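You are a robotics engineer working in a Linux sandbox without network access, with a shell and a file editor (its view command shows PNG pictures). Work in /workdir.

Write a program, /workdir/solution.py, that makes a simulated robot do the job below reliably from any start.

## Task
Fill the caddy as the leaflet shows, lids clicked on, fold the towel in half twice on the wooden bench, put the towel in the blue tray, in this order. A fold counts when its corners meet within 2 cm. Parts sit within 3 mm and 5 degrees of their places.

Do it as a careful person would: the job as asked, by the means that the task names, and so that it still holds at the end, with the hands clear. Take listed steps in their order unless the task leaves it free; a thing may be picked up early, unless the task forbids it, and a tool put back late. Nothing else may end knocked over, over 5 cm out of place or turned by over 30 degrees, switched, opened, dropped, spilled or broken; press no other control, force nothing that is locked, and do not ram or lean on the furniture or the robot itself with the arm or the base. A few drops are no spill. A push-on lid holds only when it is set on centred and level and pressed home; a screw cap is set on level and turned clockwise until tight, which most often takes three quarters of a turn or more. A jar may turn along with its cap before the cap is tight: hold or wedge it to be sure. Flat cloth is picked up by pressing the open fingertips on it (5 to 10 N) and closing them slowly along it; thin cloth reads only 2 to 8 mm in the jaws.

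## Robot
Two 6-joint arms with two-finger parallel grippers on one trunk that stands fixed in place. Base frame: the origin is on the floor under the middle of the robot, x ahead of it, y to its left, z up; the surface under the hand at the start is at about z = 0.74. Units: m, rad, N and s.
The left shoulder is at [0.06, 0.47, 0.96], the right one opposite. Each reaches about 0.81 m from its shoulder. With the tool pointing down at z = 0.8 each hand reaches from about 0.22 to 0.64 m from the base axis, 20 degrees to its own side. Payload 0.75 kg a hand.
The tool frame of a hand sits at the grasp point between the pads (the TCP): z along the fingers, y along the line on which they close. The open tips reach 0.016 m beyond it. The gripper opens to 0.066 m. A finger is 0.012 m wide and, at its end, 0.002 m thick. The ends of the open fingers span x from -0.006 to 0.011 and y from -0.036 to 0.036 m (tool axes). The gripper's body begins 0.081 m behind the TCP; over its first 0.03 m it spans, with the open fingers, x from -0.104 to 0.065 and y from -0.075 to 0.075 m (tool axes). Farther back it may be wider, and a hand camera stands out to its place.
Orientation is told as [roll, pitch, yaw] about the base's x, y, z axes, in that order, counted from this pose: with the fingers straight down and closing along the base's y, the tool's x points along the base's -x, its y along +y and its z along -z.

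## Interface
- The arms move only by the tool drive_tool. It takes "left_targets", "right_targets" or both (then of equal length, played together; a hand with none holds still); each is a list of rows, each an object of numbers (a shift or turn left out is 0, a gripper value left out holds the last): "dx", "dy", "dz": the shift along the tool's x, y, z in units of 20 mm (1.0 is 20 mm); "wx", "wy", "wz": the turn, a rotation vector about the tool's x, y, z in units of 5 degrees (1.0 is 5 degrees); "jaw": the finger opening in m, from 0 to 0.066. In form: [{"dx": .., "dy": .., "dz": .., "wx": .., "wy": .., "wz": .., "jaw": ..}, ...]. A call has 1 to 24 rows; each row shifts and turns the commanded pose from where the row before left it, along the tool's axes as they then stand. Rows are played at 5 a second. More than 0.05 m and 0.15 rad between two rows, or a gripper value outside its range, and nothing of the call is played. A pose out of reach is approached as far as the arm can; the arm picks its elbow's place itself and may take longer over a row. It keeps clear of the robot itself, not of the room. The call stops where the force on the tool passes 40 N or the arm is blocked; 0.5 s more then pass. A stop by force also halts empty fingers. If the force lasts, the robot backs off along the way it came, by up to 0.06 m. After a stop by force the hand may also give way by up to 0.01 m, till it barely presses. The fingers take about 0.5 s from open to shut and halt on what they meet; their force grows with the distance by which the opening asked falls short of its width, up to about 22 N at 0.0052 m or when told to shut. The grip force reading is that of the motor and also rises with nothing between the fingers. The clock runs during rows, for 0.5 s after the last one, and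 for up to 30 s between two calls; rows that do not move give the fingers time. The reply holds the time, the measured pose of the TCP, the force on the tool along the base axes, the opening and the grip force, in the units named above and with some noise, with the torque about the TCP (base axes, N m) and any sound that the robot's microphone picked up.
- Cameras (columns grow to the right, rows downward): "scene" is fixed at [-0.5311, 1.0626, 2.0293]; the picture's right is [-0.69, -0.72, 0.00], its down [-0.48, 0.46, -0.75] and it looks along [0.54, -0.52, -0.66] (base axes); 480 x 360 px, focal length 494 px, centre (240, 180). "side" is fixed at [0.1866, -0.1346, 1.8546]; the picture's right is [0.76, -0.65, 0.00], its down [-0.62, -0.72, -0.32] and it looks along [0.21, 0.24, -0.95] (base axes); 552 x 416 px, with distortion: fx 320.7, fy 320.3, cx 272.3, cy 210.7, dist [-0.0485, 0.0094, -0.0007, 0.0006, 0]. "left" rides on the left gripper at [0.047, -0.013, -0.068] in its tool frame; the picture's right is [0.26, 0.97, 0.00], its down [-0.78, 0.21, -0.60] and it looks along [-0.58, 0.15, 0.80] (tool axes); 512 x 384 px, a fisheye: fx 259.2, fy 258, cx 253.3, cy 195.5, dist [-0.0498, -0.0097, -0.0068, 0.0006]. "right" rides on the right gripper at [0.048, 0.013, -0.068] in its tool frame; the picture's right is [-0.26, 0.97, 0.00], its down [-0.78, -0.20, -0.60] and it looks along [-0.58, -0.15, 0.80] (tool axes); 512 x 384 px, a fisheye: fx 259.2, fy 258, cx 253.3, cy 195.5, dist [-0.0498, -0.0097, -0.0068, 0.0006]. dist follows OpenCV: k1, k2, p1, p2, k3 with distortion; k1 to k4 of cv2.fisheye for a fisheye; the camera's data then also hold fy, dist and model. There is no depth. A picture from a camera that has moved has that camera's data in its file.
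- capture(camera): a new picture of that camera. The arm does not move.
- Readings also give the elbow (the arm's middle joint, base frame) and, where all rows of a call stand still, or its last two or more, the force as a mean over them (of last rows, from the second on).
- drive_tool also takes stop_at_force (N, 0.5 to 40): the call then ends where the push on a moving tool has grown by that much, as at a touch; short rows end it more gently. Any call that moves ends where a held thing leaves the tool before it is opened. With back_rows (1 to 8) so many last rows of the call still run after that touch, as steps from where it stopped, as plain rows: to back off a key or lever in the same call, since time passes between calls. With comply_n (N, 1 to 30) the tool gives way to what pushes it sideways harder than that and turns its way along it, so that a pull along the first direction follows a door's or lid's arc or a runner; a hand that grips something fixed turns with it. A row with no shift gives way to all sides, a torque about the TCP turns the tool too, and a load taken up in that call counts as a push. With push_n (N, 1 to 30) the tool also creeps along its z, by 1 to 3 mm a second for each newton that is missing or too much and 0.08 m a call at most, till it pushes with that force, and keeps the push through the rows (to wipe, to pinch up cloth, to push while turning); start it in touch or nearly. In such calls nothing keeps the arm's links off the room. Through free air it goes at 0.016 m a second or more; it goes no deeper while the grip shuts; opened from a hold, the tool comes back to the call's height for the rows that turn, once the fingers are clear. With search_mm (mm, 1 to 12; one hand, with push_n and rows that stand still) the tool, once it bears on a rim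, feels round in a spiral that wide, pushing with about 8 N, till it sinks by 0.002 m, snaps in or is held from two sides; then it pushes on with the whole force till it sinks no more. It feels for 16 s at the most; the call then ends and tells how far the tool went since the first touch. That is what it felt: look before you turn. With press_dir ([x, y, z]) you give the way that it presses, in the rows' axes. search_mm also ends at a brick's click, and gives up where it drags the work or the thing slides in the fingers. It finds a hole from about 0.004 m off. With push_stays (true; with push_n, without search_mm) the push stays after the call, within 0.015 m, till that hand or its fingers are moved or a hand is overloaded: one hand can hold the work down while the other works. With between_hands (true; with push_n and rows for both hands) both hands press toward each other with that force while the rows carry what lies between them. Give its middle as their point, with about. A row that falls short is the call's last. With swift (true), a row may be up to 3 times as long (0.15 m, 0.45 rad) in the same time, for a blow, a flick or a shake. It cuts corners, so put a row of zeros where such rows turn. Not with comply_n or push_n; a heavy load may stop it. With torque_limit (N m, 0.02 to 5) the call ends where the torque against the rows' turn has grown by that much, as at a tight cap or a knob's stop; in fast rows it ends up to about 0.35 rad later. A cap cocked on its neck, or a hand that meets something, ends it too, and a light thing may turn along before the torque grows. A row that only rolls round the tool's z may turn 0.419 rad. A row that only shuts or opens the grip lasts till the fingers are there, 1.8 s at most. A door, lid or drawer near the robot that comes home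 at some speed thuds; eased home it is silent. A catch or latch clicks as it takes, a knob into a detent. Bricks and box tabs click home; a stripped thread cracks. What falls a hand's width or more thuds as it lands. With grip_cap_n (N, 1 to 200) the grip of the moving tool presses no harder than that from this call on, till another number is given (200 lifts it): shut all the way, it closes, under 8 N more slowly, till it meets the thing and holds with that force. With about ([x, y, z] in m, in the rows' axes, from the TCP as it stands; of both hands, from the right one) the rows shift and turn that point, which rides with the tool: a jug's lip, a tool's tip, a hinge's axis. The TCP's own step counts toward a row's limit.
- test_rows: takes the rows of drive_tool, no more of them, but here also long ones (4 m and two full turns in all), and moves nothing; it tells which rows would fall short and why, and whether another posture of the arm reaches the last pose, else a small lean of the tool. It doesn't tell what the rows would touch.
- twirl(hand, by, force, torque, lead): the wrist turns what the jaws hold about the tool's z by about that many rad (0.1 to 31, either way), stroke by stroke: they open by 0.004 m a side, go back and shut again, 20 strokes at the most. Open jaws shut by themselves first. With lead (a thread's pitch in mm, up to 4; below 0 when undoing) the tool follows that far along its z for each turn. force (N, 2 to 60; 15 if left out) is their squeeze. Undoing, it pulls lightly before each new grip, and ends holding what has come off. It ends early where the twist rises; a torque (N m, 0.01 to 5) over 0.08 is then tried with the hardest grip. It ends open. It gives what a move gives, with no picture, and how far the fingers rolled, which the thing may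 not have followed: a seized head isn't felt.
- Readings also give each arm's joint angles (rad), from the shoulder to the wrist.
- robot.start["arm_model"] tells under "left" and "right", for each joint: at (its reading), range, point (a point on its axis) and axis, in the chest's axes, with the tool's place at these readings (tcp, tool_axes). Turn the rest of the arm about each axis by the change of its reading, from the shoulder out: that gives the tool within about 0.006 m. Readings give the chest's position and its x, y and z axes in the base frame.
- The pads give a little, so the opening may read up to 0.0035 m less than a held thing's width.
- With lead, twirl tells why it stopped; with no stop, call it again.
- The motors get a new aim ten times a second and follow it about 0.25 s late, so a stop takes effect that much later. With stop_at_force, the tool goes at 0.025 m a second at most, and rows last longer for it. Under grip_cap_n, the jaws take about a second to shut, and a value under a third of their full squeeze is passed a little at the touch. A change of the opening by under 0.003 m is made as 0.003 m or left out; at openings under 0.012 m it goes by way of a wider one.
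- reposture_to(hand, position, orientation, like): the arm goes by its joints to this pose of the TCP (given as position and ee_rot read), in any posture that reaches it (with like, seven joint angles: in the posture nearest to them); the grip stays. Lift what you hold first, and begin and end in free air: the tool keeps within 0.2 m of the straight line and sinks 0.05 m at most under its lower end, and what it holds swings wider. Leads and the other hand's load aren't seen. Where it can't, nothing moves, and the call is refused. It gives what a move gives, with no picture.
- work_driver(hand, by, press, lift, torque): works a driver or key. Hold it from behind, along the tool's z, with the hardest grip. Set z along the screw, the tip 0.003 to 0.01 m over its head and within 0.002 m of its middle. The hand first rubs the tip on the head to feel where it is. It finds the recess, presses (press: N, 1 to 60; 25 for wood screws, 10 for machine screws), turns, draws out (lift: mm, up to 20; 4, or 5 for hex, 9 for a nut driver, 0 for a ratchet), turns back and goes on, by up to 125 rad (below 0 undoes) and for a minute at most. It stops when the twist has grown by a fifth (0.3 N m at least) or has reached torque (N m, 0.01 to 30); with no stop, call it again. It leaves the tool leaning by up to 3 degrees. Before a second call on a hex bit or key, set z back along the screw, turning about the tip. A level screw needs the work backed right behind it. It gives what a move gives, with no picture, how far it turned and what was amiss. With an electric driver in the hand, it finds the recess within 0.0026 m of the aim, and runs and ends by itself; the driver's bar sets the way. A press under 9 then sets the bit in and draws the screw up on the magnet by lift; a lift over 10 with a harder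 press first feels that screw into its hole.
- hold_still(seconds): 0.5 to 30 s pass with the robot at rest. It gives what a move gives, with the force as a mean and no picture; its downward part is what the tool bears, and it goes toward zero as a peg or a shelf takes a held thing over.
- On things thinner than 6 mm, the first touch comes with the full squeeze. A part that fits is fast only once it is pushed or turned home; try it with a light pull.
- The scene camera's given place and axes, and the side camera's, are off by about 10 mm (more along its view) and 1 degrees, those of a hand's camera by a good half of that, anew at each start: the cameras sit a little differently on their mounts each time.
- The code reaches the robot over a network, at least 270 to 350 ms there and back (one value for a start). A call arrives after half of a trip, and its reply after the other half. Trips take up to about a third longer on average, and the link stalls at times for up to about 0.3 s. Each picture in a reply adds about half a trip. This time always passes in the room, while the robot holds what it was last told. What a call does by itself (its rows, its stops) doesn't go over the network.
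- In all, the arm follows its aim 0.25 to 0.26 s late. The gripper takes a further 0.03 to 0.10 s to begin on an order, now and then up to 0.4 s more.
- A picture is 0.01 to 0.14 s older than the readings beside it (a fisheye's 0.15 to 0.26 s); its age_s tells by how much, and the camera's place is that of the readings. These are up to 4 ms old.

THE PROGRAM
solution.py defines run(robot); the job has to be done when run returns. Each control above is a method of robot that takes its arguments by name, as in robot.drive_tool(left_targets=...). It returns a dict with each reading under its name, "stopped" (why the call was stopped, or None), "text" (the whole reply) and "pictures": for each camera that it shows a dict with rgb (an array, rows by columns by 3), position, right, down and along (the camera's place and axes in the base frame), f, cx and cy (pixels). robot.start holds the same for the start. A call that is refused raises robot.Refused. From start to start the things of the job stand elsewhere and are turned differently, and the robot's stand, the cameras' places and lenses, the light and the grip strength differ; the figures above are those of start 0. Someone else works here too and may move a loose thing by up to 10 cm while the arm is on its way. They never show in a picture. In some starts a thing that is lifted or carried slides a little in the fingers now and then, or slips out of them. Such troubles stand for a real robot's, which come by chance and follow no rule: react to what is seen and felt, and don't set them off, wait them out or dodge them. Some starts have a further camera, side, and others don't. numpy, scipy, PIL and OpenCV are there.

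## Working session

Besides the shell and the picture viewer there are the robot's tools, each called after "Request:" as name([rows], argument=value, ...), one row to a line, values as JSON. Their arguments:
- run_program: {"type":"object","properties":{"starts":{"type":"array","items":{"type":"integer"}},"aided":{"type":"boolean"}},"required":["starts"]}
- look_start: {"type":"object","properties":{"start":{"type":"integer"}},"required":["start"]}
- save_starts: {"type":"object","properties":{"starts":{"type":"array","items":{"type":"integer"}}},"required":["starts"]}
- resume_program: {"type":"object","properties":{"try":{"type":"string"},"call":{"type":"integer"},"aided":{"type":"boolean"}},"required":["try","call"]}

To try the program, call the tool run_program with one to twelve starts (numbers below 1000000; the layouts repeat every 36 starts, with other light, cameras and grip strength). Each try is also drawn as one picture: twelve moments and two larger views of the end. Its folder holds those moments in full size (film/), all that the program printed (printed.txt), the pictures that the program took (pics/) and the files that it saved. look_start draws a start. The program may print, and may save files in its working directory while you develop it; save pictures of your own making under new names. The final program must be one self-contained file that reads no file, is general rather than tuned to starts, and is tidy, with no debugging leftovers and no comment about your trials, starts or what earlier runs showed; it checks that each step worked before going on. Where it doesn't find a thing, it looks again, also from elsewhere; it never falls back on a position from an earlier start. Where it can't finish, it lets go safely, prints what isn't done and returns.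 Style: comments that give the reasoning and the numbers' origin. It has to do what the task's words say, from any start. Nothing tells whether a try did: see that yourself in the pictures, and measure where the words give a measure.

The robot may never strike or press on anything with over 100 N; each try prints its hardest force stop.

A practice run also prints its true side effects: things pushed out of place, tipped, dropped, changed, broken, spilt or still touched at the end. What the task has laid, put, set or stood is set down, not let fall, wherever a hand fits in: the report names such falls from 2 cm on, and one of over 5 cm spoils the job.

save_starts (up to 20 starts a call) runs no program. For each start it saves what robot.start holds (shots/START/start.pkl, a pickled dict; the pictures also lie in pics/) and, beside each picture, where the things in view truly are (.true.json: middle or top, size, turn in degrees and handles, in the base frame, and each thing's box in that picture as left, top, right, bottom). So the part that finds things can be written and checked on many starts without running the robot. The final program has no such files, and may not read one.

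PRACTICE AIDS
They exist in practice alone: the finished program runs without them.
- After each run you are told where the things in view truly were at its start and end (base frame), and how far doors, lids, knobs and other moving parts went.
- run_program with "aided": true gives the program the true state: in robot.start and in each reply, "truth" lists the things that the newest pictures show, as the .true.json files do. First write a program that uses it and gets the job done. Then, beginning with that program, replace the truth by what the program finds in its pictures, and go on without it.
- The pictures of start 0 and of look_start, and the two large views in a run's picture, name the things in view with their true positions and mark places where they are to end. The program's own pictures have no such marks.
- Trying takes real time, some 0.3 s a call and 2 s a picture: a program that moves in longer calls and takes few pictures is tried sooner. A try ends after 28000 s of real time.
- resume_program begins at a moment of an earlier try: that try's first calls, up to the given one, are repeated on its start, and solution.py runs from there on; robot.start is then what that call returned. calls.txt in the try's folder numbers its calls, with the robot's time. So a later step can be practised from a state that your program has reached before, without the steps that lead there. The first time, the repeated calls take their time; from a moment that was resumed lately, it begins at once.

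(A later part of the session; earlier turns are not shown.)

```bash
cd /workdir; cat src/c_shapes.py src/d_find.py; cat dev/x.py dev/replay.py dev/sol_all.py dev/var.py
```

```text
# ---------------------------------------------------------------- the rigid things and their edges

class Solid:
    """A rigid thing: the middle of its foot, and its axes with z up through it."""

    def __init__(self, foot, axes=np.eye(3)):
        self.foot, self.axes = np.array(foot, float), axes

    def local(self, points):
        return (points - self.foot) @ self.axes

    def world(self, points):
        return np.asarray(points) @ self.axes.T + self.foot

    def at(self, foot, axes=None):
        twin = copy.copy(self)
        twin.foot, twin.axes = np.array(foot, float), either(axes, self.axes)
        return twin

    def gap(self, points):
        """About how far these points are from the surface; negative inside."""
        return self.local_gap(self.local(points))


def circle(radius, z, angles):
    """Points of a level circle, and its direction at each."""
    cos, sin, zero = np.cos(angles), np.sin(angles), np.zeros(len(angles))
    return np.c_[radius * cos, radius * sin, zero + z], np.c_[-sin, cos, zero]


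def line(start, end, spacing=0.003):
    """Points along a straight edge, and its direction at each."""
    start, end = np.array(start, float), np.array(end, float)
    count = max(1, round(np.linalg.norm(end - start) / spacing))
    return start + (end - start) * (np.arange(count)[:, None] + 0.5) / count, np.tile(unit(end - start), (count, 1))


# Outlines from the foot up: height and radius (mm), and the paint from there on. Fitted to close-up pictures.
BOTTLE = [(0, 18.5, 'body'), (1.5, 20, 'body'), (51, 20, 'white'), (73.3, 20, 'body'), (78, 20, 'body'),
          (84, 18.7, 'body'), (89.2, 15.7, 'body'), (89.3, 11.9, 'white'), (100.5, 11.9, 'white'), (100.6, 5, 'white'),
          (118, 2, 'white')]
SHAKER = [(0, 18, 'body'), (2, 20, 'body'), (28.5, 20, 'white'), (51, 20, 'body'), (55, 20, 'body'), (56, 19, 'body'),
          (56.1, 16.7, 'white'), (62.5, 16.7, 'white'), (64, 15.2, 'white')]
BOTTLE_LID = [(0, 15.05, 'body'), (33.2, 15.05, 'body'), (33.7, 14.55, 'body')]
SHAKER_LID = [(0, 20.3, 'body'), (12.9, 20.3, 'body'), (14.4, 18.8, 'body')]


class Part(Solid):
    """A bottle, shaker or lid: a turned shape."""

    def __init__(self, name, outline, colour):
        super().__init__([0, 0, BENCH_Z])
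        self.name, self.colour = name, colour
        self.levels, self.radii = np.array([row[:2] for row in outline], float).T / 1000
        self.paints = [colour if row[2] == 'body' else row[2] for row in outline]
        self.height, self.radius = self.levels[-1], self.radii.max()
        self.slopes = np.diff(self.radii) / np.diff(self.levels)

    def local_gap(self, points):
        radius, z = np.hypot(points[..., 0], points[..., 1])[..., None], points[..., 2:]
        within = np.clip(z, self.levels[:-1], self.levels[1:])
        out = radius - self.radii[:-1] - self.slopes * (within - self.levels[:-1])
        return np.where(within == z, out / np.hypot(1, self.slopes), np.hypot(np.maximum(out, 0), z - within)).min(-1)

    def edges(self, eye):
        """The outline as seen from the eye, and the borders between paints (all in the part's axes)."""
        distance, bearing = math.hypot(*eye[:2]), angle_of(eye)
        # A stretch faces the eye at those angles from the eye's bearing whose cosine is over this limit.
        limits = (self.radii[:-1] + self.slopes * (eye[2] - self.levels[:-1])) / distance
        found = []
        for k in np.flatnonzero((np.abs(limits) < 1) & (np.diff(self.levels) > 0.002)):
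            for angle in bearing + np.array([-1, 1]) * math.acos(limits[k]):
                found.append(line(*(along(angle) * self.radii[i] + UP * self.levels[i] for i in (k, k + 1))))
        limits = np.r_[np.sign(eye[2]) * 2, limits, np.sign(self.height - eye[2]) * 2]    # with the foot and the top
        for k, (z, radius) in enumerate(zip(self.levels, self.radii)):
            angles = np.linspace(-math.pi, math.pi, max(4, round(radius * 2100)), endpoint=False)
            below, above = np.cos(angles) > limits[k], np.cos(angles) > limits[k + 1]
            shown = (below != above) | (below & (k > 0 and self.paints[k] != self.paints[k - 1]))
            found.append(circle(radius, z, bearing + angles[shown]))
        return found

    def hull(self):
        """Points all over its outside."""
        levels = np.unique(np.r_[self.levels, np.arange(0, self.height, 0.015)])
        return np.vstack([circle(np.interp(z, self.levels, self.radii), z, np.arange(16) * 22.5 * DEG)[0] for z in levels])

    def marks(self):
        """Points that show a paint (weight above 0) or must not, with the x axis towards the eye."""
        near, sides = np.array([-38, 0, 38]) * DEG, np.array([-90, 90]) * DEG
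        inside, outside = [], [(circle(self.radius + 0.006, 0, np.zeros(1))[0], self.colour)]
        for k in np.flatnonzero((np.diff(self.levels) > 0.009) & (self.radii[1:] > 0.01)):
            for z in np.linspace(self.levels[k], self.levels[k + 1], 5)[[1, 3]]:
                inside.append((circle(self.radii[k], z, near)[0], self.paints[k]))
                outside.append((circle(self.radii[k] + 0.006, z, sides)[0], self.paints[k]))
        if self.radii[-1] > 0.01:
            inside.append((circle(self.radii[-1] * 0.7, self.height, np.arange(6) * 60 * DEG)[0], self.paints[-1]))
            outside.append((circle(self.radius + 0.006, self.height, np.array([130, 180, 230]) * DEG)[0], self.paints[-1]))
        return [(points, paint, weight * len(points) / sum(len(mark[0]) for mark in marks))
                for marks, weight in ((inside, 1.0), (outside, -0.5)) for points, paint in marks]


class Caddy(Solid):
    """A block with four holes. Its x axis points away from the side that has the label."""
    HALF, TOP, FLOOR, PITCH, HOLE = 0.066, 0.030, 0.008, 0.031, 0.021
    HOLES = np.array([[1, 1, 0], [1, -1, 0], [-1, 1, 0], [-1, -1, 0]]) * PITCH + UP * FLOOR
    LABEL = np.array([-HALF, 0.043, 0.0255])    # its upper left corner; it is 17 mm high
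    name = 'caddy'

    def local_gap(self, points):
        x, y, z = np.abs(points[..., 0]), np.abs(points[..., 1]), points[..., 2]
        block = np.maximum(np.maximum(x, y) - self.HALF, z - self.TOP)
        return np.maximum(block, np.minimum(self.HOLE - np.hypot(x - self.PITCH, y - self.PITCH), z - self.FLOOR))

    def edges(self, eye):
        found = []
        for quarter in range(4):
            way, other = along(quarter * 90 * DEG), along((quarter + 1) * 90 * DEG)
            middle = way * self.HALF + UP * self.TOP
            facing = unit(eye - middle) @ way
            if facing < 0 or quarter != 2:
                found.append(line(middle - other * 0.054, middle + other * 0.054, 0.004))     # the corners are rounded
            elif facing > 0.2:      # the label's upper border outshines the edge above it
                found.append(line(self.LABEL, self.LABEL * [1, -1, 1], 0.004))
            points, ways = circle(self.HOLE, self.TOP, np.arange(0, 360, 10) * DEG)
            found.append((points + (way + other) * self.PITCH, ways))
        return found

    def hull(self):
        return np.mgrid[-self.HALF:self.HALF:12j, -self.HALF:self.HALF:12j, self.TOP:1].reshape(3, -1).T

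    def marks(self):
        def square(half, z):
            return np.array([about_z(quarter * 90 * DEG) @ [half, y, z] for quarter in range(4) for y in (-0.04, 0, 0.04)])
        holes = np.vstack([circle(0.015, self.TOP - self.FLOOR, np.arange(5) * 72 * DEG)[0] + hole for hole in self.HOLES])
        top = np.vstack([square(0.059, self.TOP), square(0.0, self.TOP)])
        return [(top, 'caddy', 0.7), (top, 'hollow', -0.25), (holes, 'hollow', 0.3), (square(0.075, self.TOP), 'caddy', -0.25)]


class FilledCaddy(Caddy):
    """The caddy and the parts that stand in it, which are given in its axes, as one thing."""

    def __init__(self, caddy, inside):
        super().__init__(caddy.foot, caddy.axes)
        self.inside = inside

    def local_gap(self, points):
        return np.min([super().local_gap(points), *(part.gap(points) for part in self.inside)], 0)

    def edges(self, eye):
        return super().edges(eye) + [(part.world(points), ways) for part in self.inside
                                     for points, ways in part.edges(part.local(eye))]

    def hull(self):
        return np.vstack([super().hull(), *(part.world(part.hull()) for part in self.inside)])

    def pieces(self):
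        """The bare caddy and then each part, where they stand."""
        return [Caddy(self.foot, self.axes), *(part.at(self.world(part.foot), self.axes) for part in self.inside)]


class Leaflet(Solid):
    """A sheet that stands like a tent, its ridge along y."""
    DEPTH, HALF, HEIGHT = 0.0965, 0.21, 0.265
    name = 'leaflet'

    def local_gap(self, points):
        slope = unit(np.array([self.HEIGHT, self.DEPTH]))
        roof = (np.abs(points[..., 0]) - self.DEPTH) * slope[0] + points[..., 2] * slope[1]
        return np.maximum(np.maximum(roof, points[..., 2] - self.HEIGHT), np.abs(points[..., 1]) - self.HALF)

    def front(self, y, share):
        return [self.DEPTH * (share - 1), y, self.HEIGHT * share]

    def edges(self, eye):
        corners = [self.front(side * self.HALF, share) for side, share in ((1, 1), (1, 0), (-1, 0), (-1, 1))]
        return [line(a, b, 0.01) for a, b in zip(corners, corners[1:])]

    def hull(self):
        front = np.array([self.front(y, share) for y in np.linspace(-1, 1, 15) * self.HALF for share in np.linspace(0, 1, 24)])
        return np.vstack([front, front * [-1, 1, 1]])

    def marks(self):
        ends, across = (-self.HALF, self.HALF), np.linspace(-0.19, 0.19, 9)
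        paper = ([self.front(y * 0.96, share) for y in ends for share in (0.05, 0.15, 0.3, 0.5, 0.7, 0.9)]
                 + [self.front(y, share) for y in across for share in (0.04, 0.5)])
        bench = [[x, y * 1.07, 0] for y in ends for x in np.linspace(-0.1, 0, 5)] + [[-0.108, y, 0] for y in across]
        return [(np.array(paper), 'white', 0.5), (np.array(paper), 'wood', -0.5), (np.array(bench), 'wood', 0.5)]


def unblocked(points, eye, solids, margin):
    """Which of the points the eye sees past these solids, each taken as so much larger."""
    reach = np.geomspace(0.002, 0.25, 40)[:, None]
    rays = points[:, None] + unit(eye - points)[:, None] * reach
    clear = np.ones(len(points), bool)
    for solid in solids:
        clear &= solid.gap(rays).min(1) > margin
    return clear


def shown_edges(view, solid, others):
    """The solid's edge points that the view shows, as pixels, their normals and the points themselves."""
    camera = view.camera
    points, ways = (np.vstack(column) for column in zip(*solid.edges(solid.local(camera.position))))
    points, ways = solid.world(points), ways @ solid.axes.T
    pixels = camera.project(points)
    shown = sample(view.clear, pixels, cv2.BORDER_CONSTANT) > 0.99
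    shown[shown] = (unblocked(points[shown], camera.position, [solid], -0.0002)
                    & unblocked(points[shown], camera.position, others, 0.0015))
    normals = unit(camera.project(points + ways * 1e-4) - pixels)[:, ::-1] * [1, -1]
    return pixels[shown], normals[shown], points[shown]


def fit(view, solid, others, shift, twist, axes=np.eye(3), pivot=None):
    """The solid moved so that its edges lie on those of the picture, and the share of them that then do.

    shift and twist tell how far off its place (m) and turn (rad) may be, along and about the given axes.
    """
    spread = np.r_[shift, twist]
    pivot = solid.foot if pivot is None else pivot

    def moved(x):
        rotation = turn(axes @ (x[3:] * spread[3:]))
        return solid.at(pivot + axes @ (x[:3] * spread[:3]) + rotation @ (solid.foot - pivot), rotation @ solid.axes)

    def linearised(x):
        pixels, normals, points = shown_edges(view, moved(x), others)
        steps = np.concatenate([np.tile(axes.T[:, None], (1, len(points), 1)), np.cross(axes.T[:, None], points - pivot)])
        return pixels, normals, (view.camera.project(points + steps * 1e-4) - pixels) * (spread / 1e-4)[:, None, None]

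    pixels, normals, slopes = linearised(np.zeros(6))
    if len(pixels) < 20:
        return solid, 0.0
    # First many random poses, to find the one that has the most contrast across its edges.
    x = np.zeros(6)
    for scale in (1.0, 0.3):
        tries = x + np.random.default_rng(0).normal(size=(1500, 6)) * scale
        tensor = sample(view.contrast, pixels + np.einsum('tk,kni->tni', tries, slopes))
        across = np.einsum('tnk,nk->tn', tensor, normals[:, [0, 0, 1]] * normals[:, [0, 1, 1]] * [1, 2, 1])
        x = tries[np.argmax(np.sqrt(np.maximum(across, 0)).mean(1) * (1 - 0.004 * (tries ** 2).sum(1)))]
    # Then each point goes to the steepest change of colour near it.
    for span in (3.0, 2.0, 1.5, 1.5):
        pixels, normals, slopes = linearised(x)
        if len(pixels) < 20:
            return solid, 0.0
        steps = np.arange(-span - 1.25, span + 1.26, 0.25)
        profile = sample(view.smooth, pixels[:, None] + normals[:, None] * steps[:, None])
        change = np.linalg.norm(profile[:, 8:] - profile[:, :-8], axis=-1)
        peak = np.argmax(change[:, 1:-1], 1) + 1
        before, top, after = (change[np.arange(len(peak)), peak + k] for k in (-1, 0, 1))
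        misses = steps[4:-4][peak] + 0.125 * np.clip((after - before) / (2 * top - before - after + 1e-6), -1, 1)
        sure = (top >= before) & (top >= after) & (top > 5)
        matrix, step = np.einsum('kni,ni->nk', slopes, normals), np.zeros(6)
        for _ in range(4):      # neighbouring points err alike, so all together count as 40
            weights = sure * np.minimum(top / 20, 1) / (1 + ((misses - matrix @ step) / (span / 3)) ** 2)
            weights = weights * min(1, 40 / len(pixels)) / 0.4 ** 2
            step = np.linalg.solve(matrix.T * weights @ matrix + np.eye(6), matrix.T * weights @ misses - x)
        x = x + step
    fit.debug = pixels, normals, misses - matrix @ step, sure, x  #D
    return moved(x), np.mean(sure & (np.abs(misses - matrix @ step) < 0.8))


# ---------------------------------------------------------------- finding the rigid things

def likeness(view, solid, feet, bearings):
    """How well the view's paints match the solid, standing at each of these places: 1.5 at best, 0 if unseen."""
    cos, sin = np.cos(bearings)[:, None], np.sin(bearings)[:, None]
    total = 0.0
    for points, paint, weight in solid.marks():
        x, y, z = points.T
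        places = feet[:, None] + np.dstack([x * cos - y * sin, x * sin + y * cos, z + 0 * cos])
        total = total + weight * view.at(places, view.paints[paint]).mean(1)
    return total


def places_round(middle, slack, step):
    xs, ys = (np.arange(-round(side / step), round(side / step) + 1) * step for side in np.broadcast_to(slack, 2))
    return np.array([[x, y, 0] for x in xs for y in ys]) + middle


def settle_on_edges(views, scores, solid, others, slack, swing=0.0):
    """Fits the solid in the two views that match it best. Returns it upright on the bench, or None."""
    fits = [fit(views[i], solid, others, (slack, slack, 0.002), (0.01, 0.01, swing + 1e-4))
            for i in np.argsort(scores)[::-1][:2] if scores[i] > 0.45]
    fits = [found for found, share in fits if share > 0.55]
    settle_on_edges.debug = np.round(scores, 1), len(fits)  #D
    if not fits:
        return None
    return solid.at(at_height(np.mean([found.foot for found in fits], 0), BENCH_Z), about_z(angle_of(fits[0].axes[:, 0])))


def find_block(views, guess, slack, swing):
    """The caddy or the leaflet, up to so far from the guess and turned by up to so much; or None."""
    for step, twist in ((0.012, 7 * DEG), (0.003, 2 * DEG)):
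        feet = places_round(guess.foot, slack, step)
        bearings = angle_of(guess.axes[:, 0]) + np.arange(-round(swing / twist), round(swing / twist) + 1) * twist
        feet, bearings = np.repeat(feet, len(bearings), 0), np.tile(bearings, len(feet))
        scores = np.array([likeness(view, guess, feet, bearings) for view in views])
        best = np.argmax(np.maximum(scores, -0.2).sum(0))
        guess, slack, swing = guess.at(feet[best], about_z(bearings[best])), step, twist
    return settle_on_edges(views, scores[:, best], guess, [], 0.004, 2 * DEG)


def find_part(views, part, others, middle, slack):
    """The part, standing on the bench up to so far from the middle and clear of the other things; or None."""
    feet = places_round(at_height(middle, BENCH_Z), slack, 0.004)
    for other in others:
        feet = feet[other.gap(feet + UP * 0.004) > part.radius - 0.008]
    # Only places where some view shows the body's paint are worth the full test.
    low = feet + UP * min(part.height * 0.7, 0.02)
    feet = feet[np.any([view.at(low + unit((view.camera.position - low) * [1, 1, 0]) * part.radius * 0.8,
                                view.paints[part.colour]) > 0 for view in views], 0)]
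    if not len(feet):
        return None
    scores = []
    for view in views:
        eye = view.camera.position
        score = likeness(view, part, feet, np.arctan2(eye[1] - feet[:, 1], eye[0] - feet[:, 0]))
        scores.append(score * unblocked(feet + UP * part.height / 2, eye, others, 0.0))
    scores = np.array(scores)
    # A view from afar is blurred and its aim less sure, so it counts less.
    nearness = np.array([np.minimum(1, 0.35 / np.linalg.norm(feet - view.camera.position, axis=1)) ** 2 for view in views])
    total = (np.where(scores > 0, scores ** 2, scores) * nearness).sum(0)
    for _ in range(3):
        best = np.argmax(total)
        found = settle_on_edges(views, scores[:, best], part.at(feet[best]), others, 0.003)
        if found and scores[:, best].max() > 0.7:
            return found
        total[np.linalg.norm(feet - feet[best], axis=1) < 0.025] = -np.inf
    return None
# experiment harness: final modules plus logging
import sys,os,glob,pickle; sys.path[:0]=['/workdir/dev']
import numpy as np
np.set_printoptions(precision=4, suppress=True, linewidth=200)
for f in sorted(glob.glob('/workdir/src/[a-z]_*.py')): exec(compile(open(f).read(),f,'exec'),globals())
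def startno(): return int(os.getcwd().split('start')[-1].split('_')[0])
class Spy:
    def __init__(s,robot):
        s.r=robot; s.start=robot.start; s.Refused=robot.Refused; s.log=[]; s.pics=[]; s.marks={}; s.last=robot.start; s.tag=''; s.truth=robot.start.get('truth')
        sys.stdout=open('out.txt','w',buffering=1)
    def __getattr__(s,name):
        def f(**kw):
            r=getattr(s.r,name)(**kw); s.log.append(dict(name=name,kw=kw,reply={k:v for k,v in r.items() if k!='pictures'})); s.truth=r.get('truth')
            if 'left_position' in r: s.last=r
            if name=='capture':
                p=dict(r['pictures'][kw['camera']]); p.update(cam=kw['camera'],tag=s.tag,truth=r.get('truth'),reading={k:v for k,v in s.last.items() if k not in('pictures','truth','text')},call=len(s.log)); s.pics.append(p)
            if r.get('stopped'): print(f'[{len(s.log)}] STOPPED',r['stopped'])
            for l in r['text'].split('\n'):
                if 'heard' in l or 'short' in l: print(f'[{len(s.log)}]',l[:200])
            return r
        return f
    def save(s): pickle.dump(dict(start=s.start,log=s.log,pics=s.pics,marks=s.marks),open('log.pkl','wb'))
    def thing(s,name): return [t for t in s.truth or [] if t['name']==name]
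def show(rig,arm,tag=''):
    print(f"[{len(rig.robot.log)}] t={rig.robot.last['t']} {tag} {arm.name[0]} p={arm.position} e={((arm.position-arm.goal[0])*1000).round(1)} eR={np.degrees(turn_of(arm.axes@arm.goal[1].T)).round(1)} F={arm.force} jaw={arm.opening}")
def log_towel(rig,tag,cam='scene'):
    sp=rig.robot; sp.tag=tag; t=sp.thing('towel')
    if not t and sp.truth is not None: sp.capture(camera=cam); t=sp.thing('towel')
    if hasattr(sp,'marks'): sp.marks[tag]=len(sp.log)
    if not t: print(tag,'towel not seen'); return
    t=t[0]; C=np.array(t['own_corners']); d=lambda i,j:int(1000*np.linalg.norm(C[i]-C[j]))
    print(f'[{len(sp.log)}]',tag,'corners',(C*1000).round().astype(int).tolist(),'top',t['top_z'],'open',t['lies_open'],'d01',d(0,1),'d23',d(2,3),'d03',d(0,3),'d12',d(1,2),{k:v for k,v in t.items() if k not in('name','centre','corners','own_corners','top_z','lies_open','box')} or ''); return C
def snap(rig,tag,*arms):
    C=log_towel(rig,tag)
    for a in arms: rig.look(a)
    return C
def tell(rig,tag,s,q,T=None):
    T=[t for t in (T or rig.robot.truth or []) if s.name in t['name'] and 'centre' in t]; txt=''
    if T:
        h=getattr(s,'height',0.03 if s.name=='caddy' else 0.265); c=s.world(UP*h/2); t=min(T,key=lambda t:np.linalg.norm(t['centre']-c))
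        txt=f"err {((c-t['centre'])*1000).round(1)} true {t['centre']} tilt {t.get('tilt')}"+''.join(f' {k}={v}' for k,v in t.items() if k not in('name','centre','size','yaw','tilt','foot_top_z','box'))
    print(f'[{len(rig.robot.log)}] {tag} {s.name} q={q:.2f} tilt={np.degrees(s.axes[:2,2]).round(1)}',txt)
_look=Rig.look
def _spylook(rig,arm):
    v=_look(rig,arm); P=getattr(rig.robot,'pics',None)
    if isinstance(P,list) and P: P[-1]['view']=dict(wood=v.wood,position=v.camera.position,axes=v.camera.axes,hidden=np.packbits(v.hidden),tool=(v.reading[0],v.axes))
    return v
Rig.look=_spylook
def view_of(p):
    v=View.__new__(View); d=p['view']; v.rgb=p['rgb']; v.wood=d['wood']; v.hidden=np.unpackbits(d['hidden'])[:384*512].reshape(384,512)>0
    v.camera=Camera(p,d['position'],d['axes']); v.reading=d['tool']; v.axes=d['tool'][1]
    logs=np.log(cv2.GaussianBlur(v.rgb.astype(np.float32),(0,0),0.8)+8)
    v.tint=(np.dstack([logs[...,0]-logs[...,1],logs[...,2]-logs[...,1],logs.mean(-1)])-v.wood).astype(np.float32); return v
# rebuilds the arms' state at the end of fold 2 of a logged run, by replaying its rows
import sys,os,pickle
exec(open('/workdir/dev/x.py').read())
class Done(Exception): pass
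class Fake:
    Refused=Exception
    def __init__(s,L,n): s.L=L; s.start=L['start']; s.i=0; s.n=n; s.pics={p['call']:p for p in L['pics']}
    def __getattr__(s,name):
        def f(**kw):
            if s.i>=s.n: raise Done()
            c=s.L['log'][s.i]; s.i+=1; assert c['name']==name,(s.i,c['name'],name)
            r=dict(c['reply'])
            if name=='capture': r['pictures']={kw['camera']:s.pics[s.i]}
            return r
        return f
def freeze(rig):
    out=[]
    for a in rig.arms:
        d={k:v for k,v in vars(a).items() if k not in('robot','mount')}; d['mount']=({k:v for k,v in a.mount.lens.items() if k in('f','fy','cx','cy','dist')},a.mount.position,a.mount.axes); out.append(d)
    return out
if __name__=='__main__':
    src=open(sys.argv[1]).read().split('\n',1)[1]
    for name in sys.argv[2:]:
        d='/workdir/runs/'+name; L=pickle.load(open(d+'/log.pkl','rb')); S=pickle.load(open(d+'/state.pkl','rb'))
        os.makedirs('/tmp/r/'+name,exist_ok=True); os.chdir('/tmp/r/'+name); out=sys.stdout
        exec(src); keep={}
        def put_in_tray(rig,p,t): keep['arms']=freeze(rig); raise Trouble('x')
        Spy.save=lambda s:None
        globals()['run'](Fake(L,10**6)); sys.stdout=out
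        S['arms']=keep['arms']; pickle.dump(S,open(d+'/state.pkl','wb')); print(d,S['call'])
exec(open('/workdir/dev/x.py').read())
whole=run
def run(robot):
    sp=Spy(robot)
    try: whole(sp)
    finally: sp.save()
OFF_MIDDLE=(0.036,0.048)[startno()%2]; print('VAR',OFF_MIDDLE)
```

```bash
cd /workdir; cat src/e_clothsee.py src/f_cloth.py; 
```

```text
# ---------------------------------------------------------------- seeing the towel and the tray

TOWEL = np.array([0.32, 0.46])      # spread out, along x and y
TRAY = np.array([0.286, 0.216])     # outside of its rim
TRAY_RIM, TRAY_FLOOR = 0.77, 0.745


class Patch:
    """A level rectangle: its middle, the bearing of its first side, and its size."""

    def __init__(self, middle, bearing, size):
        self.middle, self.bearing, self.size = middle, bearing, np.array(size)
        self.ways = np.array([along(bearing), along(bearing + 90 * DEG)])

    def grid(self, step):
        first, second = (np.arange(-round(side / step / 2), round(side / step / 2) + 1) * step for side in self.size)
        return self.middle + first[:, None, None] * self.ways[0] + second[:, None] * self.ways[1]

    def holds(self, points, margin):
        return (np.abs((points - self.middle) @ self.ways.T) < self.size / 2 + margin).all(-1)


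def tray_evidence(view):
    """1 where the view shows the tray's blue, -1 elsewhere. Overexposed, it still has 0.7 and the towel 0.5 at most."""
    red, blue, _ = np.moveaxis(view.tint, -1, 0)
    return np.where((blue - red > 0.68) & (blue > 0.48), 1.0, -1.0)


def cloth_evidence(view, level=0.17):
    """1 where the view shows cloth, whose white and red are bluer than wood by over that level; -1 on wood or the tray."""
    red, blue, light = np.moveaxis(view.tint, -1, 0)
    telling = (light > -1.1) | ((light > -2.0) & (blue < -0.25))    # wood in deep shadow is all the yellower
    evidence = np.where(telling, np.clip((blue - level) / 0.1, -1, 1), 0)
    return np.where(tray_evidence(view) > 0, -1, evidence)


def tray_or_cloth_evidence(view):
    return np.maximum(tray_evidence(view), cloth_evidence(view))


def find_patch(views, evidence, guess, slack, swing):
    """The rectangle near the guess that is best filled with the evidence and best framed by its lack."""
    step, frame = 0.003, 5
    images = [evidence(view) for view in views]
    inner = tuple(np.round(guess.size[::-1] / step).astype(int) // 2 * 2 + 1)
    outer = tuple(side + 2 * frame for side in inner)
    best = None
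    for bearing in guess.bearing + np.arange(-swing, swing + 1e-6, 1.5 * DEG):
        points = Patch(guess.middle, bearing, guess.size + 2 * (slack + frame * step)).grid(step)
        votes = np.clip(sum(view.at(points, image) for view, image in zip(views, images)), -1, 1)
        inside, whole = (cv2.boxFilter(votes, -1, box, normalize=False, borderType=cv2.BORDER_CONSTANT)
                         for box in (inner, outer))
        filled = inside / np.prod(inner)
        score = filled - 0.5 * (whole - inside) / (np.prod(outer) - np.prod(inner))
        cell = np.unravel_index(np.argmax(score), score.shape)
        if best is None or score[cell] > best[0]:
            best = score[cell], filled[cell], Patch(points[cell], bearing, guess.size)
    return best[2] if best[1] > 0.45 else None


def cloth_end(view, point, way, expected, slack=0.035, shaded=False):
    """How far the cloth reaches from the point along that way; None unless its edge shows against the ground.

    A shaded edge, which faces the bench, takes on some of the wood's colour and stands out half as much.
    """
    level, least = (0.08, 0.35) if shaded else (0.17, 0.6)
    reach = np.arange(expected - slack, expected + slack, 0.001)
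    points = point + reach[:, None, None] * way + np.linspace(-0.012, 0.012, 9)[:, None] * np.cross(UP, way)
    profile = view.at(points, cloth_evidence(view, level)).mean(1)
    drop = np.convolve(profile, np.repeat([-1, 1], 8) / 16, 'valid')     # over 8 mm on either side
    if drop.max() < least:
        return None
    return reach[np.argmax(drop) + 8] - 0.0005


def halfway(view, point, way, length):
    """The point moved along that way to halfway between the cloth's two edges; None if neither shows."""
    ahead, behind = (cloth_end(view, point, sign * way, length / 2) for sign in (1, -1))
    shifts = [sign * (end - length / 2) for sign, end in ((1, ahead), (-1, behind)) if end is not None]
    return point + way * np.mean(shifts) if shifts else None


def same_spot(far_view, point, near_view):
    """Where the near view shows the bit of cloth that the far view shows at this point, by its checks.

    The checks repeat every 40 mm, so the search stays within 16 mm.
    """
    span, size = 16, 0.11
    pattern = []
    for view, side in ((far_view, size), (near_view, size + span / 500)):
        points = Patch(point, 0.0, (side, side)).grid(0.001)
        cloth = view.at(points, cloth_evidence(view)) > 0.5
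        if cloth.mean() < 0.15:
            return None
        red = np.minimum(view.at(points, view.tint[..., 0]), 0.35)
        pattern.append(np.where(cloth, red - red[cloth].mean(), 0).astype(np.float32))
    match = cv2.matchTemplate(pattern[1], pattern[0], cv2.TM_CCORR_NORMED)
    cell = np.array(np.unravel_index(np.argmax(match), match.shape))
    same_spot.debug = match.max(), cell - span  #D
    if match.max() < 0.25 or np.abs(cell - span).max() == span:
        return None
    return point + np.r_[cell - span, 0] / 1000


def cloth_corner(view, guess, bearing, slack, covered=None):
    """The cloth's corner near the guess that points between this bearing and its left; None if none shows.

    Cloth within the patch covered doesn't count, as it may belong to a layer below.
    """
    inner, outer = 22, 10   # mm of cloth within the corner and of wood round it
    points = Patch(at_height(guess, BENCH_Z + 0.002), bearing, [2 * (slack + inner / 1000)] * 2).grid(0.001)
    votes = view.at(points, cloth_evidence(view))
    if covered is not None:
        votes = np.where(covered.holds(points, 0.004), np.minimum(votes, 0), votes)
    beyond = np.mgrid[-inner:inner + 1, -inner:inner + 1].max(0)
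    inside, ring = beyond <= 0, (beyond > 0) & (beyond <= outer)
    kernel = (inside / inside.sum() - ring / ring.sum()) / 2
    score = cv2.matchTemplate(votes.astype(np.float32), kernel.astype(np.float32), cv2.TM_CCORR)
    row, column = np.unravel_index(np.argmax(score), score.shape)
    cloth_corner.q = score.max()  #D
    return points[row + inner, column + inner] if score.max() > 0.6 else None     # a straight edge scores 0.55


def lies_in(view, tray):
    """Whether cloth shows in the tray, and next to none round it. Bunched up, it shows 0.55 to 0.75 of its area."""
    points = Patch(tray.middle, tray.bearing, tray.size + 0.08).grid(0.002)
    cloth = view.at(points, cloth_evidence(view)) > 0.5
    inside = tray.holds(points, 0.012)      # what stands up against a wall shows beyond it
    print('in tray',cloth[inside].sum()*0.002**2/(TOWEL.prod()/4),cloth[~inside].sum()/cloth[inside].sum())  #D
    return cloth[inside].sum() * 0.002 ** 2 > 0.45 * TOWEL.prod() / 4 and cloth[~inside].sum() < 0.1 * cloth[inside].sum()


# ---------------------------------------------------------------- handling cloth

AHEAD, LEFT = np.eye(3)[:2]


def tips_at(point, axes):
    """The pose that has the fingertips at this point."""
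    return point - axes[:, 2] * TIP, axes


def holding(arm, tips, axes):
    """The pose that has the fingertips at this point, leaned as little as the arm's reach allows."""
    return tips_at(tips, arm.leaned(tips + UP * TIP, axes))


def holds_cloth(*arms):
    return all(arm.opening > 0.0008 for arm in arms)    # a layer reads 1 mm


def carry_cloth(rig, paths):
    if not rig.play(paths):
        raise Trouble('an arm was stopped while it carried the towel')
    if not holds_cloth(*paths):
        raise Trouble('the towel slipped out of the fingers')


def release_cloth(rig, arms, opening=0.024, way=None):
    """Opens a little, so that the fingers don't spread the cloth, and draws them out along their length or that way."""
    rig.grip(arms, [opening] * 3)
    rig.play({arm: arm.path((arm.goal[0] + either(way, -arm.goal[1][:, 2]) * 0.06, None), step=0.012, rest=0)
              for arm in arms})


def pinch(rig, arms, pose, width, push):
    """Presses the open fingertips down with so many newtons and shuts them slowly.

    pose(arm, height, jaw) is the hand's pose with the tips that far over the bench and that far apart.
    True if every hand has cloth after a short lift; else they let go.
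    """
    def sink(height, step):
        return {arm: arm.path(pose(arm, height, width), step=step, jaw=width) for arm in arms}

    def row(arm, jaw, force):
        return *pose(arm, ground[arm], jaw), jaw, force

    ground = dict.fromkeys(arms, 0.0)
    if (rig.play(sink(0.02, 0.015)) and rig.play(sink(0.016, 0.01))
            and rig.play({arm: rows[:-1] + [row(arm, width, max(3.0, push / 2))] * 2 for arm, rows in sink(0, 0.005).items()},
                         free=False)):
        # The cloth's thickness and the height's error are now in the reading: push on from there.
        ground = {arm: arm.position[2] - arm.goal[0][2] for arm in arms}
        rig.play({arm: [row(arm, width, push)] for arm in arms}, free=False)
        if len(arms)==1: show(rig,arms[0],'touch'); log_towel(rig,'touch')  #D
        jaws = [*np.arange(width - 0.0035, 0, -0.0035), 0, 0, 0]    # smaller steps than 3 mm are left out
        for _ in range(3):      # cloth that shifts between the pads can stop the call
            if rig.play({arm: [row(arm, jaw, push) for jaw in jaws] for arm in arms}, free=False):
                break
            jaws = [jaw for jaw in jaws if jaw < max(arm.opening for arm in arms)] + [0]
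        if len(arms)==1: show(rig,arms[0],'shut'); log_towel(rig,'shut')  #D
        rig.play({arm: [row(arm, 0, push / 2)] + arm.path(pose(arm, ground[arm] + 0.02, 0), step=0.007) for arm in arms})
        print('pinched',[arm.opening for arm in arms])  #D
        if holds_cloth(*arms):
            return True
        rig.play({arm: arm.path(pose(arm, 0.008, 0), step=0.01) for arm in arms})
    release_cloth(rig, arms)
    return False
```

```bash
cd /workdir; cat src/g_towel.py; 
```

```text
# ---------------------------------------------------------------- folding the towel

TRIES = 3
PACKET = np.array([0.16, 0.225])    # the towel folded twice; the second fold's loop takes up some length
INSET = {'left': 0.031, 'right': 0.025}     # from a hand to the towel's end; the left one keeps off the caddy
# Ways to take the folded towel: the jaws' width, and how far outside its loop the lower tip starts and how far inside
# it ends. The first shifts the layers least; the later ones reach farther over the loop, which a flat one needs.
SCOOPS = [(0.036, 0.018, 0.031), (0.036, 0.013, 0.028), (0.040, 0.009, 0.025), (0.048, 0.009, 0.028)]
OFF_MIDDLE = 0.036      # it is taken so much nearer its crease, where the loop is taller and its layers lie closer
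TO_CORNER = np.array([0.136, 0.031])    # from the tips to the corner that trails from them (the pleat takes 24 mm)
# The right fingertips' way for the second fold, counted from its end: towards the hem, along the crease and up
# (mm), then the hand's turn, its lean to the hem and its slope (degrees). It stays within half the crease's length
# of the crease's middle, so the lying half is never tugged. It swings out over the hem, so the corners trail and
# aren't tucked under, and it rises by no more than 45 degrees, as the two layers part once they hang free.
# The hand turns and slopes as the crease does, or the cloth would have to wrinkle to make up the difference.
SWING = [(62, -338, 132, -65, 0, 12), (114, -285, 139, -35, 0, 22), (140, -230, 137, -10, 0, 28),
         (151, -178, 124, 10, 5, 30), (145, -121, 105, 30, 10, 30), (128, -77, 84, 45, 15, 28), (97, -43, 65, 59, 20, 24)]
# Two stops on its last stretch: the pose, where the trailing corner lies then in a fold that comes out true
# (mm from the lying corner, as measured), and what share of a miss along each side the hand makes up for.
SWING_STOPS = [((60, -18, 45, 73, 22, 18), (53, -57), (0.0, 0.35)), ((28, -4, 32, 82, 25, 12), (28, -24), (0.9, 0.9))]


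def touches_leaflet(views, towel):
    """Whether white paper shows right behind the towel's far edge, where otherwise there is bare wood."""
    strip = Patch(towel.middle + towel.ways[0] * (TOWEL[0] / 2 + 0.008), towel.bearing, (0.008, TOWEL[1] - 0.02))
    votes = np.clip(sum(view.at(strip.grid(0.002), cloth_evidence(view)) for view in views), -1, 1).mean(0)
    return (votes > 0).sum() * 0.002 > 0.02


def find_towel_and_tray(rig):
    """The spread towel lies in the middle of the bench and the tray on its right, give or take 0.15 m.

    Returns both, and whether the leaflet may be standing on the towel.
    """
    for shift in ((0, 0, 0), (0.03, 0.06, 0.05), (0, -0.05, 0.08)):
        views = survey(rig, shift)
        towel = find_patch(views, cloth_evidence, Patch(rig.bench + [-0.08, 0, 0.002], 0, TOWEL), 0.14, 15 * DEG)
        tray = find_patch(views[1::2], tray_evidence,
                          Patch(at_height(rig.bench - [0.14, 0.365, 0], TRAY_RIM), 0, TRAY), 0.16, 30 * DEG)
        if towel and tray:
            return towel, tray, touches_leaflet(views, towel)
    raise Trouble(f"the {'tray' if towel else 'towel'} is nowhere to be seen")


def find_from_above(rig, what, evidence, guess, slack):
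    """Finds a patch with the right hand's camera, from ever higher up. Returns it and the view."""
    right = rig.right
    for height, wider in ((0.93, 0.0), (1.0, 0.06), (1.07, 0.12)):
        # From beside its near half, the camera sees it between and behind the fingers.
        rig.move(right, holding(right, at_height(guess.middle - AHEAD * 0.05, height), TOOL_DOWN), jaw=OPEN, rest=2)
        rig.robot.tag=what  #D
        view = rig.look(right)
        patch = find_patch([view], evidence, guess, slack + wider, (12 + 150 * wider) * DEG)
        if patch:
            return patch, view
    raise Trouble(f'the {what} is nowhere to be seen')


def crease_axes(arm, bearing):
    """The fingers close along the towel's short side; the left hand leans away from the caddy beside it."""
    return tool_axes(bearing - 90 * DEG, 15 * DEG if arm.side > 0 else 0.0, bearing + 90 * DEG)


def pinch_midline(rig, towel):
    """Takes the towel halfway along both short sides. Returns the two points, or None."""
    ahead, across = towel.ways
    points = {arm: towel.middle + across * arm.side * (TOWEL[1] / 2 - INSET[arm.name]) for arm in rig.arms}
    axes = {arm: crease_axes(arm, towel.bearing) for arm in rig.arms}
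    width = 0.040   # the pleat is then deep enough to hold
    # From high up a hand sees both long edges; from low down it sees to the millimetre where it is on the checks.
    # The hands turn by way of straight ahead, as the other way round ends at the wrist's stop.
    rig.play({arm: arm.path(*(holding(arm, at_height(points[arm], 0.97), facing)
                              for facing in (TOOL_DOWN, tool_axes(towel.bearing - 90 * DEG))), rest=2)
              for arm in rig.arms})
    rig.robot.tag='high'  #D
    high = {arm: rig.look(arm) for arm in rig.arms}
    there = find_patch(list(high.values()), cloth_evidence, towel, 0.06, 3 * DEG)
    if there is None or np.linalg.norm(there.middle - towel.middle) > 0.025:     # it has been moved
        return None
    middles = {arm: halfway(high[arm], points[arm], ahead, TOWEL[0]) for arm in rig.arms}
    if all(middle is None for middle in middles.values()):
        return None
    # A millimetre short of the midline, as the tips creep outward by that much when they press.
    points = {arm: either(middles[arm], points[arm]) - ahead * 0.001 for arm in rig.arms}
    rig.play({arm: arm.path(holding(arm, at_height(points[arm], 0.815), axes[arm]), jaw=width, rest=2)
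              for arm in rig.arms})
    rig.robot.tag='low'  #D
    for arm in rig.arms:
        low, outward, inset = rig.look(arm), across * arm.side, INSET[arm.name]
        point = either(same_spot(high[arm], points[arm], low), points[arm])
        points[arm] = point + outward * (either(cloth_end(low, point, outward, inset, 0.02), inset) - inset)
    taken = pinch(rig, rig.arms, lambda arm, height, _: tips_at(at_height(points[arm], BENCH_Z + height), axes[arm]),
                  width, 9.0)
    return points if taken else None


def crease_place(towel, tray, caddy):
    """The middle of the first fold: level with the tray, no nearer than the hands can lean, and with
    room for a finger between the towel's ends and the tray and the caddy, as far as these leave any."""
    right = tray.grid(0.01)[..., 1].max() + 0.03 + TOWEL[1] / 2
    left = surfaces([caddy])[:, 1].min() - 0.02 - TOWEL[1] / 2
    y = np.clip(towel.middle[1], right, left) if right < left else max(0.4 * left + 0.6 * right, right - 0.012)
    return np.array([np.clip(tray.middle[0] - 0.078, 0.31, 0.375), y, BENCH_Z])


def first_fold(rig, caddy):
    """Lifts the towel by its midline, so that the halves hang together, and lays it down with the crease nearest.

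    Both hands keep their hold. Returns where their tips are and the tray.
    """
    for _ in range(TRIES):
        towel, tray, pinned = find_towel_and_tray(rig)
        log_towel(rig,'start')  #D
        points = pinch_midline(rig, towel)
        if points:
            break
        rig.play({arm: arm.path(holding(arm, at_height(arm.goal[0], 0.97), TOOL_DOWN)) for arm in rig.arms})
    else:
        raise Trouble('the towel cannot be picked up')
    half = np.linalg.norm(points[rig.left] - points[rig.right]) / 2 - 0.002     # a little slack
    ends = {arm: crease_place(towel, tray, caddy) + LEFT * arm.side * half for arm in rig.arms}

    def pose(arm, back, height, lean=0.0):
        # The left hand, which lets go first, leans so that its pleat falls away from the cloth.
        lean *= DEG if arm is rig.left else 0
        return holding(arm, ends[arm] + [back, 0, height], turn(-LEFT * lean) @ crease_axes(arm, 0.0))

    print('pinned',pinned)  #D
    if pinned:      # Lifted at once, it would take the leaflet along. Drawn flat, it comes free within 0.08 m.
        points = {arm: at_height(point - AHEAD * 0.09, BENCH_Z + 0.016) for arm, point in points.items()}
        carry_cloth(rig, {arm: arm.path(holding(arm, points[arm], crease_axes(arm, towel.bearing)), step=0.005, rest=2)
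                          for arm in rig.arms})
    # It hangs 0.14 m from the tips.
    carry_cloth(rig, {arm: arm.path(holding(arm, at_height(points[arm], 0.905), crease_axes(arm, towel.bearing)),
                                    step=0.015, rest=0) for arm in rig.arms})
    carry_cloth(rig, {arm: arm.path(pose(arm, 0.20, 0.17), step=0.015, rest=6) for arm in rig.arms})
    # The hem first meets the bench at a shallow angle, so that both layers trail the same way;
    # then the hands sink no faster than they draw, which keeps the cloth from piling up.
    paths = {}
    for arm in rig.arms:
        stops = [arm.goal, pose(arm, 0.11, 0.115), pose(arm, 0.05, 0.045, 10), pose(arm, 0, 0.012, 25)]
        rows = [row for a, b, count in zip(stops, stops[1:], (8, 11, 5)) for row in between(a, b, count, 0.0)]
        paths[arm] = rows + rows[-1:] * 5
    carry_cloth(rig, paths)
    log_towel(rig,'fold 1')  #D
    return ends, tray


def draw_aside(rig, ends, tray):
    """Draws the folded towel along until the right hand can reach its left end, where the left hand then lets go.

    The right end rises clear of the tray. Returns where the left hand held it.
    """
    left, right = rig.arms
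    span = np.linalg.norm(ends[left] - ends[right])
    # The second fold comes half a span from the left hand, and wants room for a tilted hand beside the tray.
    y = min(ends[left][1], tray.grid(0.01)[..., 1].max() + 0.08 + span / 2, 0.085)
    count = max(8, int((ends[left][1] - y) / 0.012))
    paths = {left: [], right: []}
    for share in np.arange(1, count + 1) / count:
        point, height = ends[left] + LEFT * (y - ends[left][1]) * share, 0.012 + 0.098 * min(1, 2 * share)
        apart = math.sqrt(span ** 2 - height ** 2) - 0.11 * height      # the crease sags, so it spans less
        paths[left].append((*holding(left, point + UP * 0.012, left.goal[1]), 0.0))
        paths[right].append((*holding(right, point + [0, -apart, height], crease_axes(right, 0.0)), 0.0))
    carry_cloth(rig, paths)
    release_cloth(rig, [left])
    return point


def watch_corner(rig, held):
    """Puts the left hand where it sees the hem and leaves room for the right one.

    Returns the lying half's outer corner and the bearing of its short side.
    """
    left = rig.left
    rig.move(left, holding(left, held + [0.03, 0.07, 0.16], tool_axes(-45 * DEG)), jaw=OPEN, rest=0)
    # From over the corner, with the fingers shut, neither they nor the right hand hide the hem.
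    for offset, slack in (((0.14, 0.12, 0.18), 0.05), ((0.11, 0.14, 0.24), 0.12)):
        rig.move(left, holding(left, held + offset, tool_axes(-25 * DEG, 20 * DEG, -90 * DEG)), jaw=0.0, rest=2)
        rig.robot.tag='static'  #D
        view = rig.look(left)
        corner = cloth_corner(view, held + [TO_CORNER[0], 0.02, 0], 0.0, slack)
        if corner is not None:
            near, far = (cloth_end(view, corner - LEFT * back, AHEAD, 0.0, 0.045) for back in (0.02, 0.13))
            bearing = 0.0 if near is None or far is None else math.atan2(far - near, 0.11)
            return either(cloth_corner(view, corner, bearing, 0.01), corner), bearing
    raise Trouble("the towel's corner is nowhere to be seen")


def second_fold(rig, held):
    """The right hand, which still has the crease, brings its end over onto the other, watched by the left one.

    Returns the folded towel and whether its corners were seen to meet.
    """
    left, right = rig.arms
    corner, bearing = watch_corner(rig, held)
    C=log_towel(rig,'drawn'); print('seen static',((corner-C[2:].mean(0))[:2]*1000).round(),'bearing %.1f'%(bearing/DEG))  #D
    ways = about_z(bearing).T[:2]
    lying = Patch(corner - PACKET / 2 @ ways, bearing, PACKET)
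    corner = corner + ways[1] * 0.003       # on its way to the tray the top half falls back by about 10 mm

    def pose(ahead, across, height, yaw, lean, slope):
        tips = at_height(corner + (np.array([ahead, across]) / 1000 - TO_CORNER + shift) @ ways, BENCH_Z + height / 1000)
        yaw = bearing + yaw * DEG
        return holding(right, tips, turn(np.cross(along(yaw), UP) * slope * DEG) @ tool_axes(yaw, lean * DEG, yaw - 90 * DEG))

    def swing(*stops, step=0.012):
        for stop in stops:      # with a halt at each, in which the cloth comes to rest
            carry_cloth(rig, {right: right.path(pose(*stop), step=step, rest=2)})

    stops = SWING
    for attempt in range(TRIES):
        shift = np.zeros(2)
        for stop, expected, share in SWING_STOPS:
            swing(*stops, stop)
            stops, expected = [], np.array(expected) / 1000
            C=log_towel(rig,'p4' if share[0]==0 else 'p5')  #D
            # The top half turns by twice the angle by which the fold is still askew.
            seen = cloth_corner(rig.look(left), corner + expected @ ways, bearing - stop[0] / 200, 0.06, lying)
            miss = None if seen is None else ways @ (seen - corner) - expected
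            if miss is not None:
                # Drawn towards the robot, the corner also swings to the left, by 0.6 of that.
                made_up = miss * share
                shift += np.clip([-made_up[0], -made_up[1] - 0.6 * made_up[0]], (-0.015, -0.008), (0.015, 0.025))
            print('seen',seen is not None and (((seen-C[:2].mean(0))[:2]*1000).round(),(miss*1000).round()),(shift*1000).round())  #D
        # Cloth cannot be pushed back, and a wrinkle in the hem drops out only when it is lifted again.
        true = miss is not None and abs(miss[0]) < 0.028 and -0.035 < miss[1] + 0.6 * miss[0] < 0.018
        if true or attempt == TRIES - 1:
            break
        stops = SWING[:1:-1] + SWING[1:]
    # The tips stay high until they are there, or they would drag the lying half along.
    for height in (28, 15):
        swing((0, 0, height, 90, 25, 5), step=0.008)
        log_towel(rig,'p6' if height==28 else 'p7'); show(rig,right)  #D
    release_cloth(rig, [right], way=unit(UP + 0.15 * ways[0]))     # cloth that hangs on a finger isn't drawn back then
    rig.robot.tag='laid'  #D
    outer = cloth_corner(rig.look(left), corner, bearing, 0.04)
    print('seen outer',outer is not None and ((outer-corner)[:2]*1000).round(),true)  #D
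    rig.move(left, (np.array([0.36, 0.30, 1.0]), TOOL_DOWN), jaw=OPEN)
    return lying, true and outer is not None and np.linalg.norm(outer - corner) < 0.02


def scoop_loop(rig, packet, point, tray, width, gap, depth):
    """Takes the folded towel by the loop of its second fold, which holds all four layers together.

    The hand is tilted, so that the lower tip gets under the loop. The upper one lands near the loop's edge and rolls
    it inward: the bottom layer is then the taut one, and the others ride on it instead of being drawn off it.
    Returns the point held and the tilt, or None.
    """
    right = rig.right
    ahead, across = packet.ways
    # At the rim's height the lower finger stands out by 14 mm, and 1 mm more for each degree of tilt.
    room = (point - tray.middle) @ tray.ways[1] - TRAY[1] / 2 - gap - 0.008
    tilt = np.clip((room - 0.014) / 0.001, 0, 30) * DEG
    axes = right.leaned(point + across * depth + UP * TIP, tool_axes(packet.bearing, tilt, packet.bearing + 90 * DEG), ahead)

    def pose(_, height, jaw):   # the lower tip slides along the bench while the upper one comes down
        lower = point + across * (depth - (gap + depth) * jaw / width) + UP * height
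        return tips_at(lower + axes[:, 1] * jaw / 2, axes)

    # Opened wider, the fingers don't hide the loop's edge, which bulges 8 mm over the bench.
    rig.move(right, pose(right, 0.06, width), pose(right, 0.036, width), step=0.02, jaw=width + 0.014, rest=2)
    rig.robot.tag='hover'  #D
    end = cloth_end(rig.look(right), point + UP * 0.008, -across, 0.0, 0.03, shaded=True)
    print('scoop room %.3f %.0f'%(room,tilt/DEG),end)  #D
    if end is None:
        return None
    point = point - across * end
    return (point, tilt) if pinch(rig, [right], pose, width, 2.0) else None


def put_in_tray(rig, packet, tray):
    """Draws the towel over the tray's rim by its last fold. Hanging free, its layers would fan out."""
    right = rig.right
    for scoop in SCOOPS:
        tray, _ = find_from_above(rig, 'tray', tray_evidence, tray, 0.11)
        packet, view = find_from_above(rig, 'folded towel', cloth_evidence, packet, 0.05)
        if scoop==SCOOPS[0]: log_towel(rig,'fold 2')  #D
        across = packet.ways[1]
        loop, open_end = (packet.middle + way * either(cloth_end(view, at_height(packet.middle, BENCH_Z + height), way,
                                                                 PACKET[1] / 2), PACKET[1] / 2)
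                          for way, height in ((-across, 0.018), (across, 0.003)))
        taken = scoop_loop(rig, packet, at_height(loop - packet.ways[0] * OFF_MIDDLE, BENCH_Z), tray, *scoop)
        if taken:
            break
    else:
        raise Trouble('the folded towel cannot be picked up')
    (loop, tilt), held = taken, right.goal[0] + right.goal[1][:, 2] * TIP
    print('four jaw',right.opening)  #D
    # The towel's middle starts OFF_MIDDLE beside the hand's line and swings about halfway onto it.
    line = tray.middle + tray.ways[0] * np.clip((held - tray.middle) @ tray.ways[0], -0.025, -0.015)

    def tips(point, z, bearing=tray.bearing, tilt=tilt):
        return holding(right, at_height(point, z), tool_axes(bearing, tilt, bearing + 90 * DEG))

    # The open end has to drop in clear of the left wall, which is 0.103 m from the middle. The hand holds the towel
    # 0.019 m inside its loop, and the last corner lags by up to 0.038 m, as the towel is drawn out and askew.
    end = 0.103 - 0.038 + 0.019 - (open_end - loop) @ across
    log_towel(rig,'held'); print('end',end)  #D
    carry_cloth(rig, {right: right.path(tips(held - across * 0.015, 0.79, packet.bearing),
                                        tips(held - across * 0.06, 0.84, packet.bearing),
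                                        tips(line + tray.ways[1] * 0.02, 0.84),
                                        tips(line + tray.ways[1] * end, TRAY_RIM + 0.02), step=0.012)})
    log_towel(rig,'across')  #D
    # The towel is a little longer than the tray is wide, so the loop is brought back, well over the right wall's
    # rim, and set down inside it.
    rig.move(right, tips(line - tray.ways[1] * 0.085, TRAY_RIM + 0.028, tilt=10 * DEG),
             tips(line - tray.ways[1] * 0.078, TRAY_FLOOR + 0.022, tilt=5 * DEG), step=0.008)
    release_cloth(rig, [right], 0.02)
    tray, view = find_from_above(rig, 'tray', tray_or_cloth_evidence, tray, 0.02)
    log_towel(rig,'in tray')  #D
    if not lies_in(view, tray):
        raise Trouble("the towel doesn't lie wholly in the tray")
```

Request:
save_starts(starts=[333,325])

```text
shots/333: start.pkl, pics/000_scene.true.json, pics/000_right.true.json, pics/000_left.true.json, pics/000_side.true.json
shots/325: start.pkl, pics/000_scene.true.json, pics/000_right.true.json, pics/000_left.true.json, pics/000_side.true.json
```

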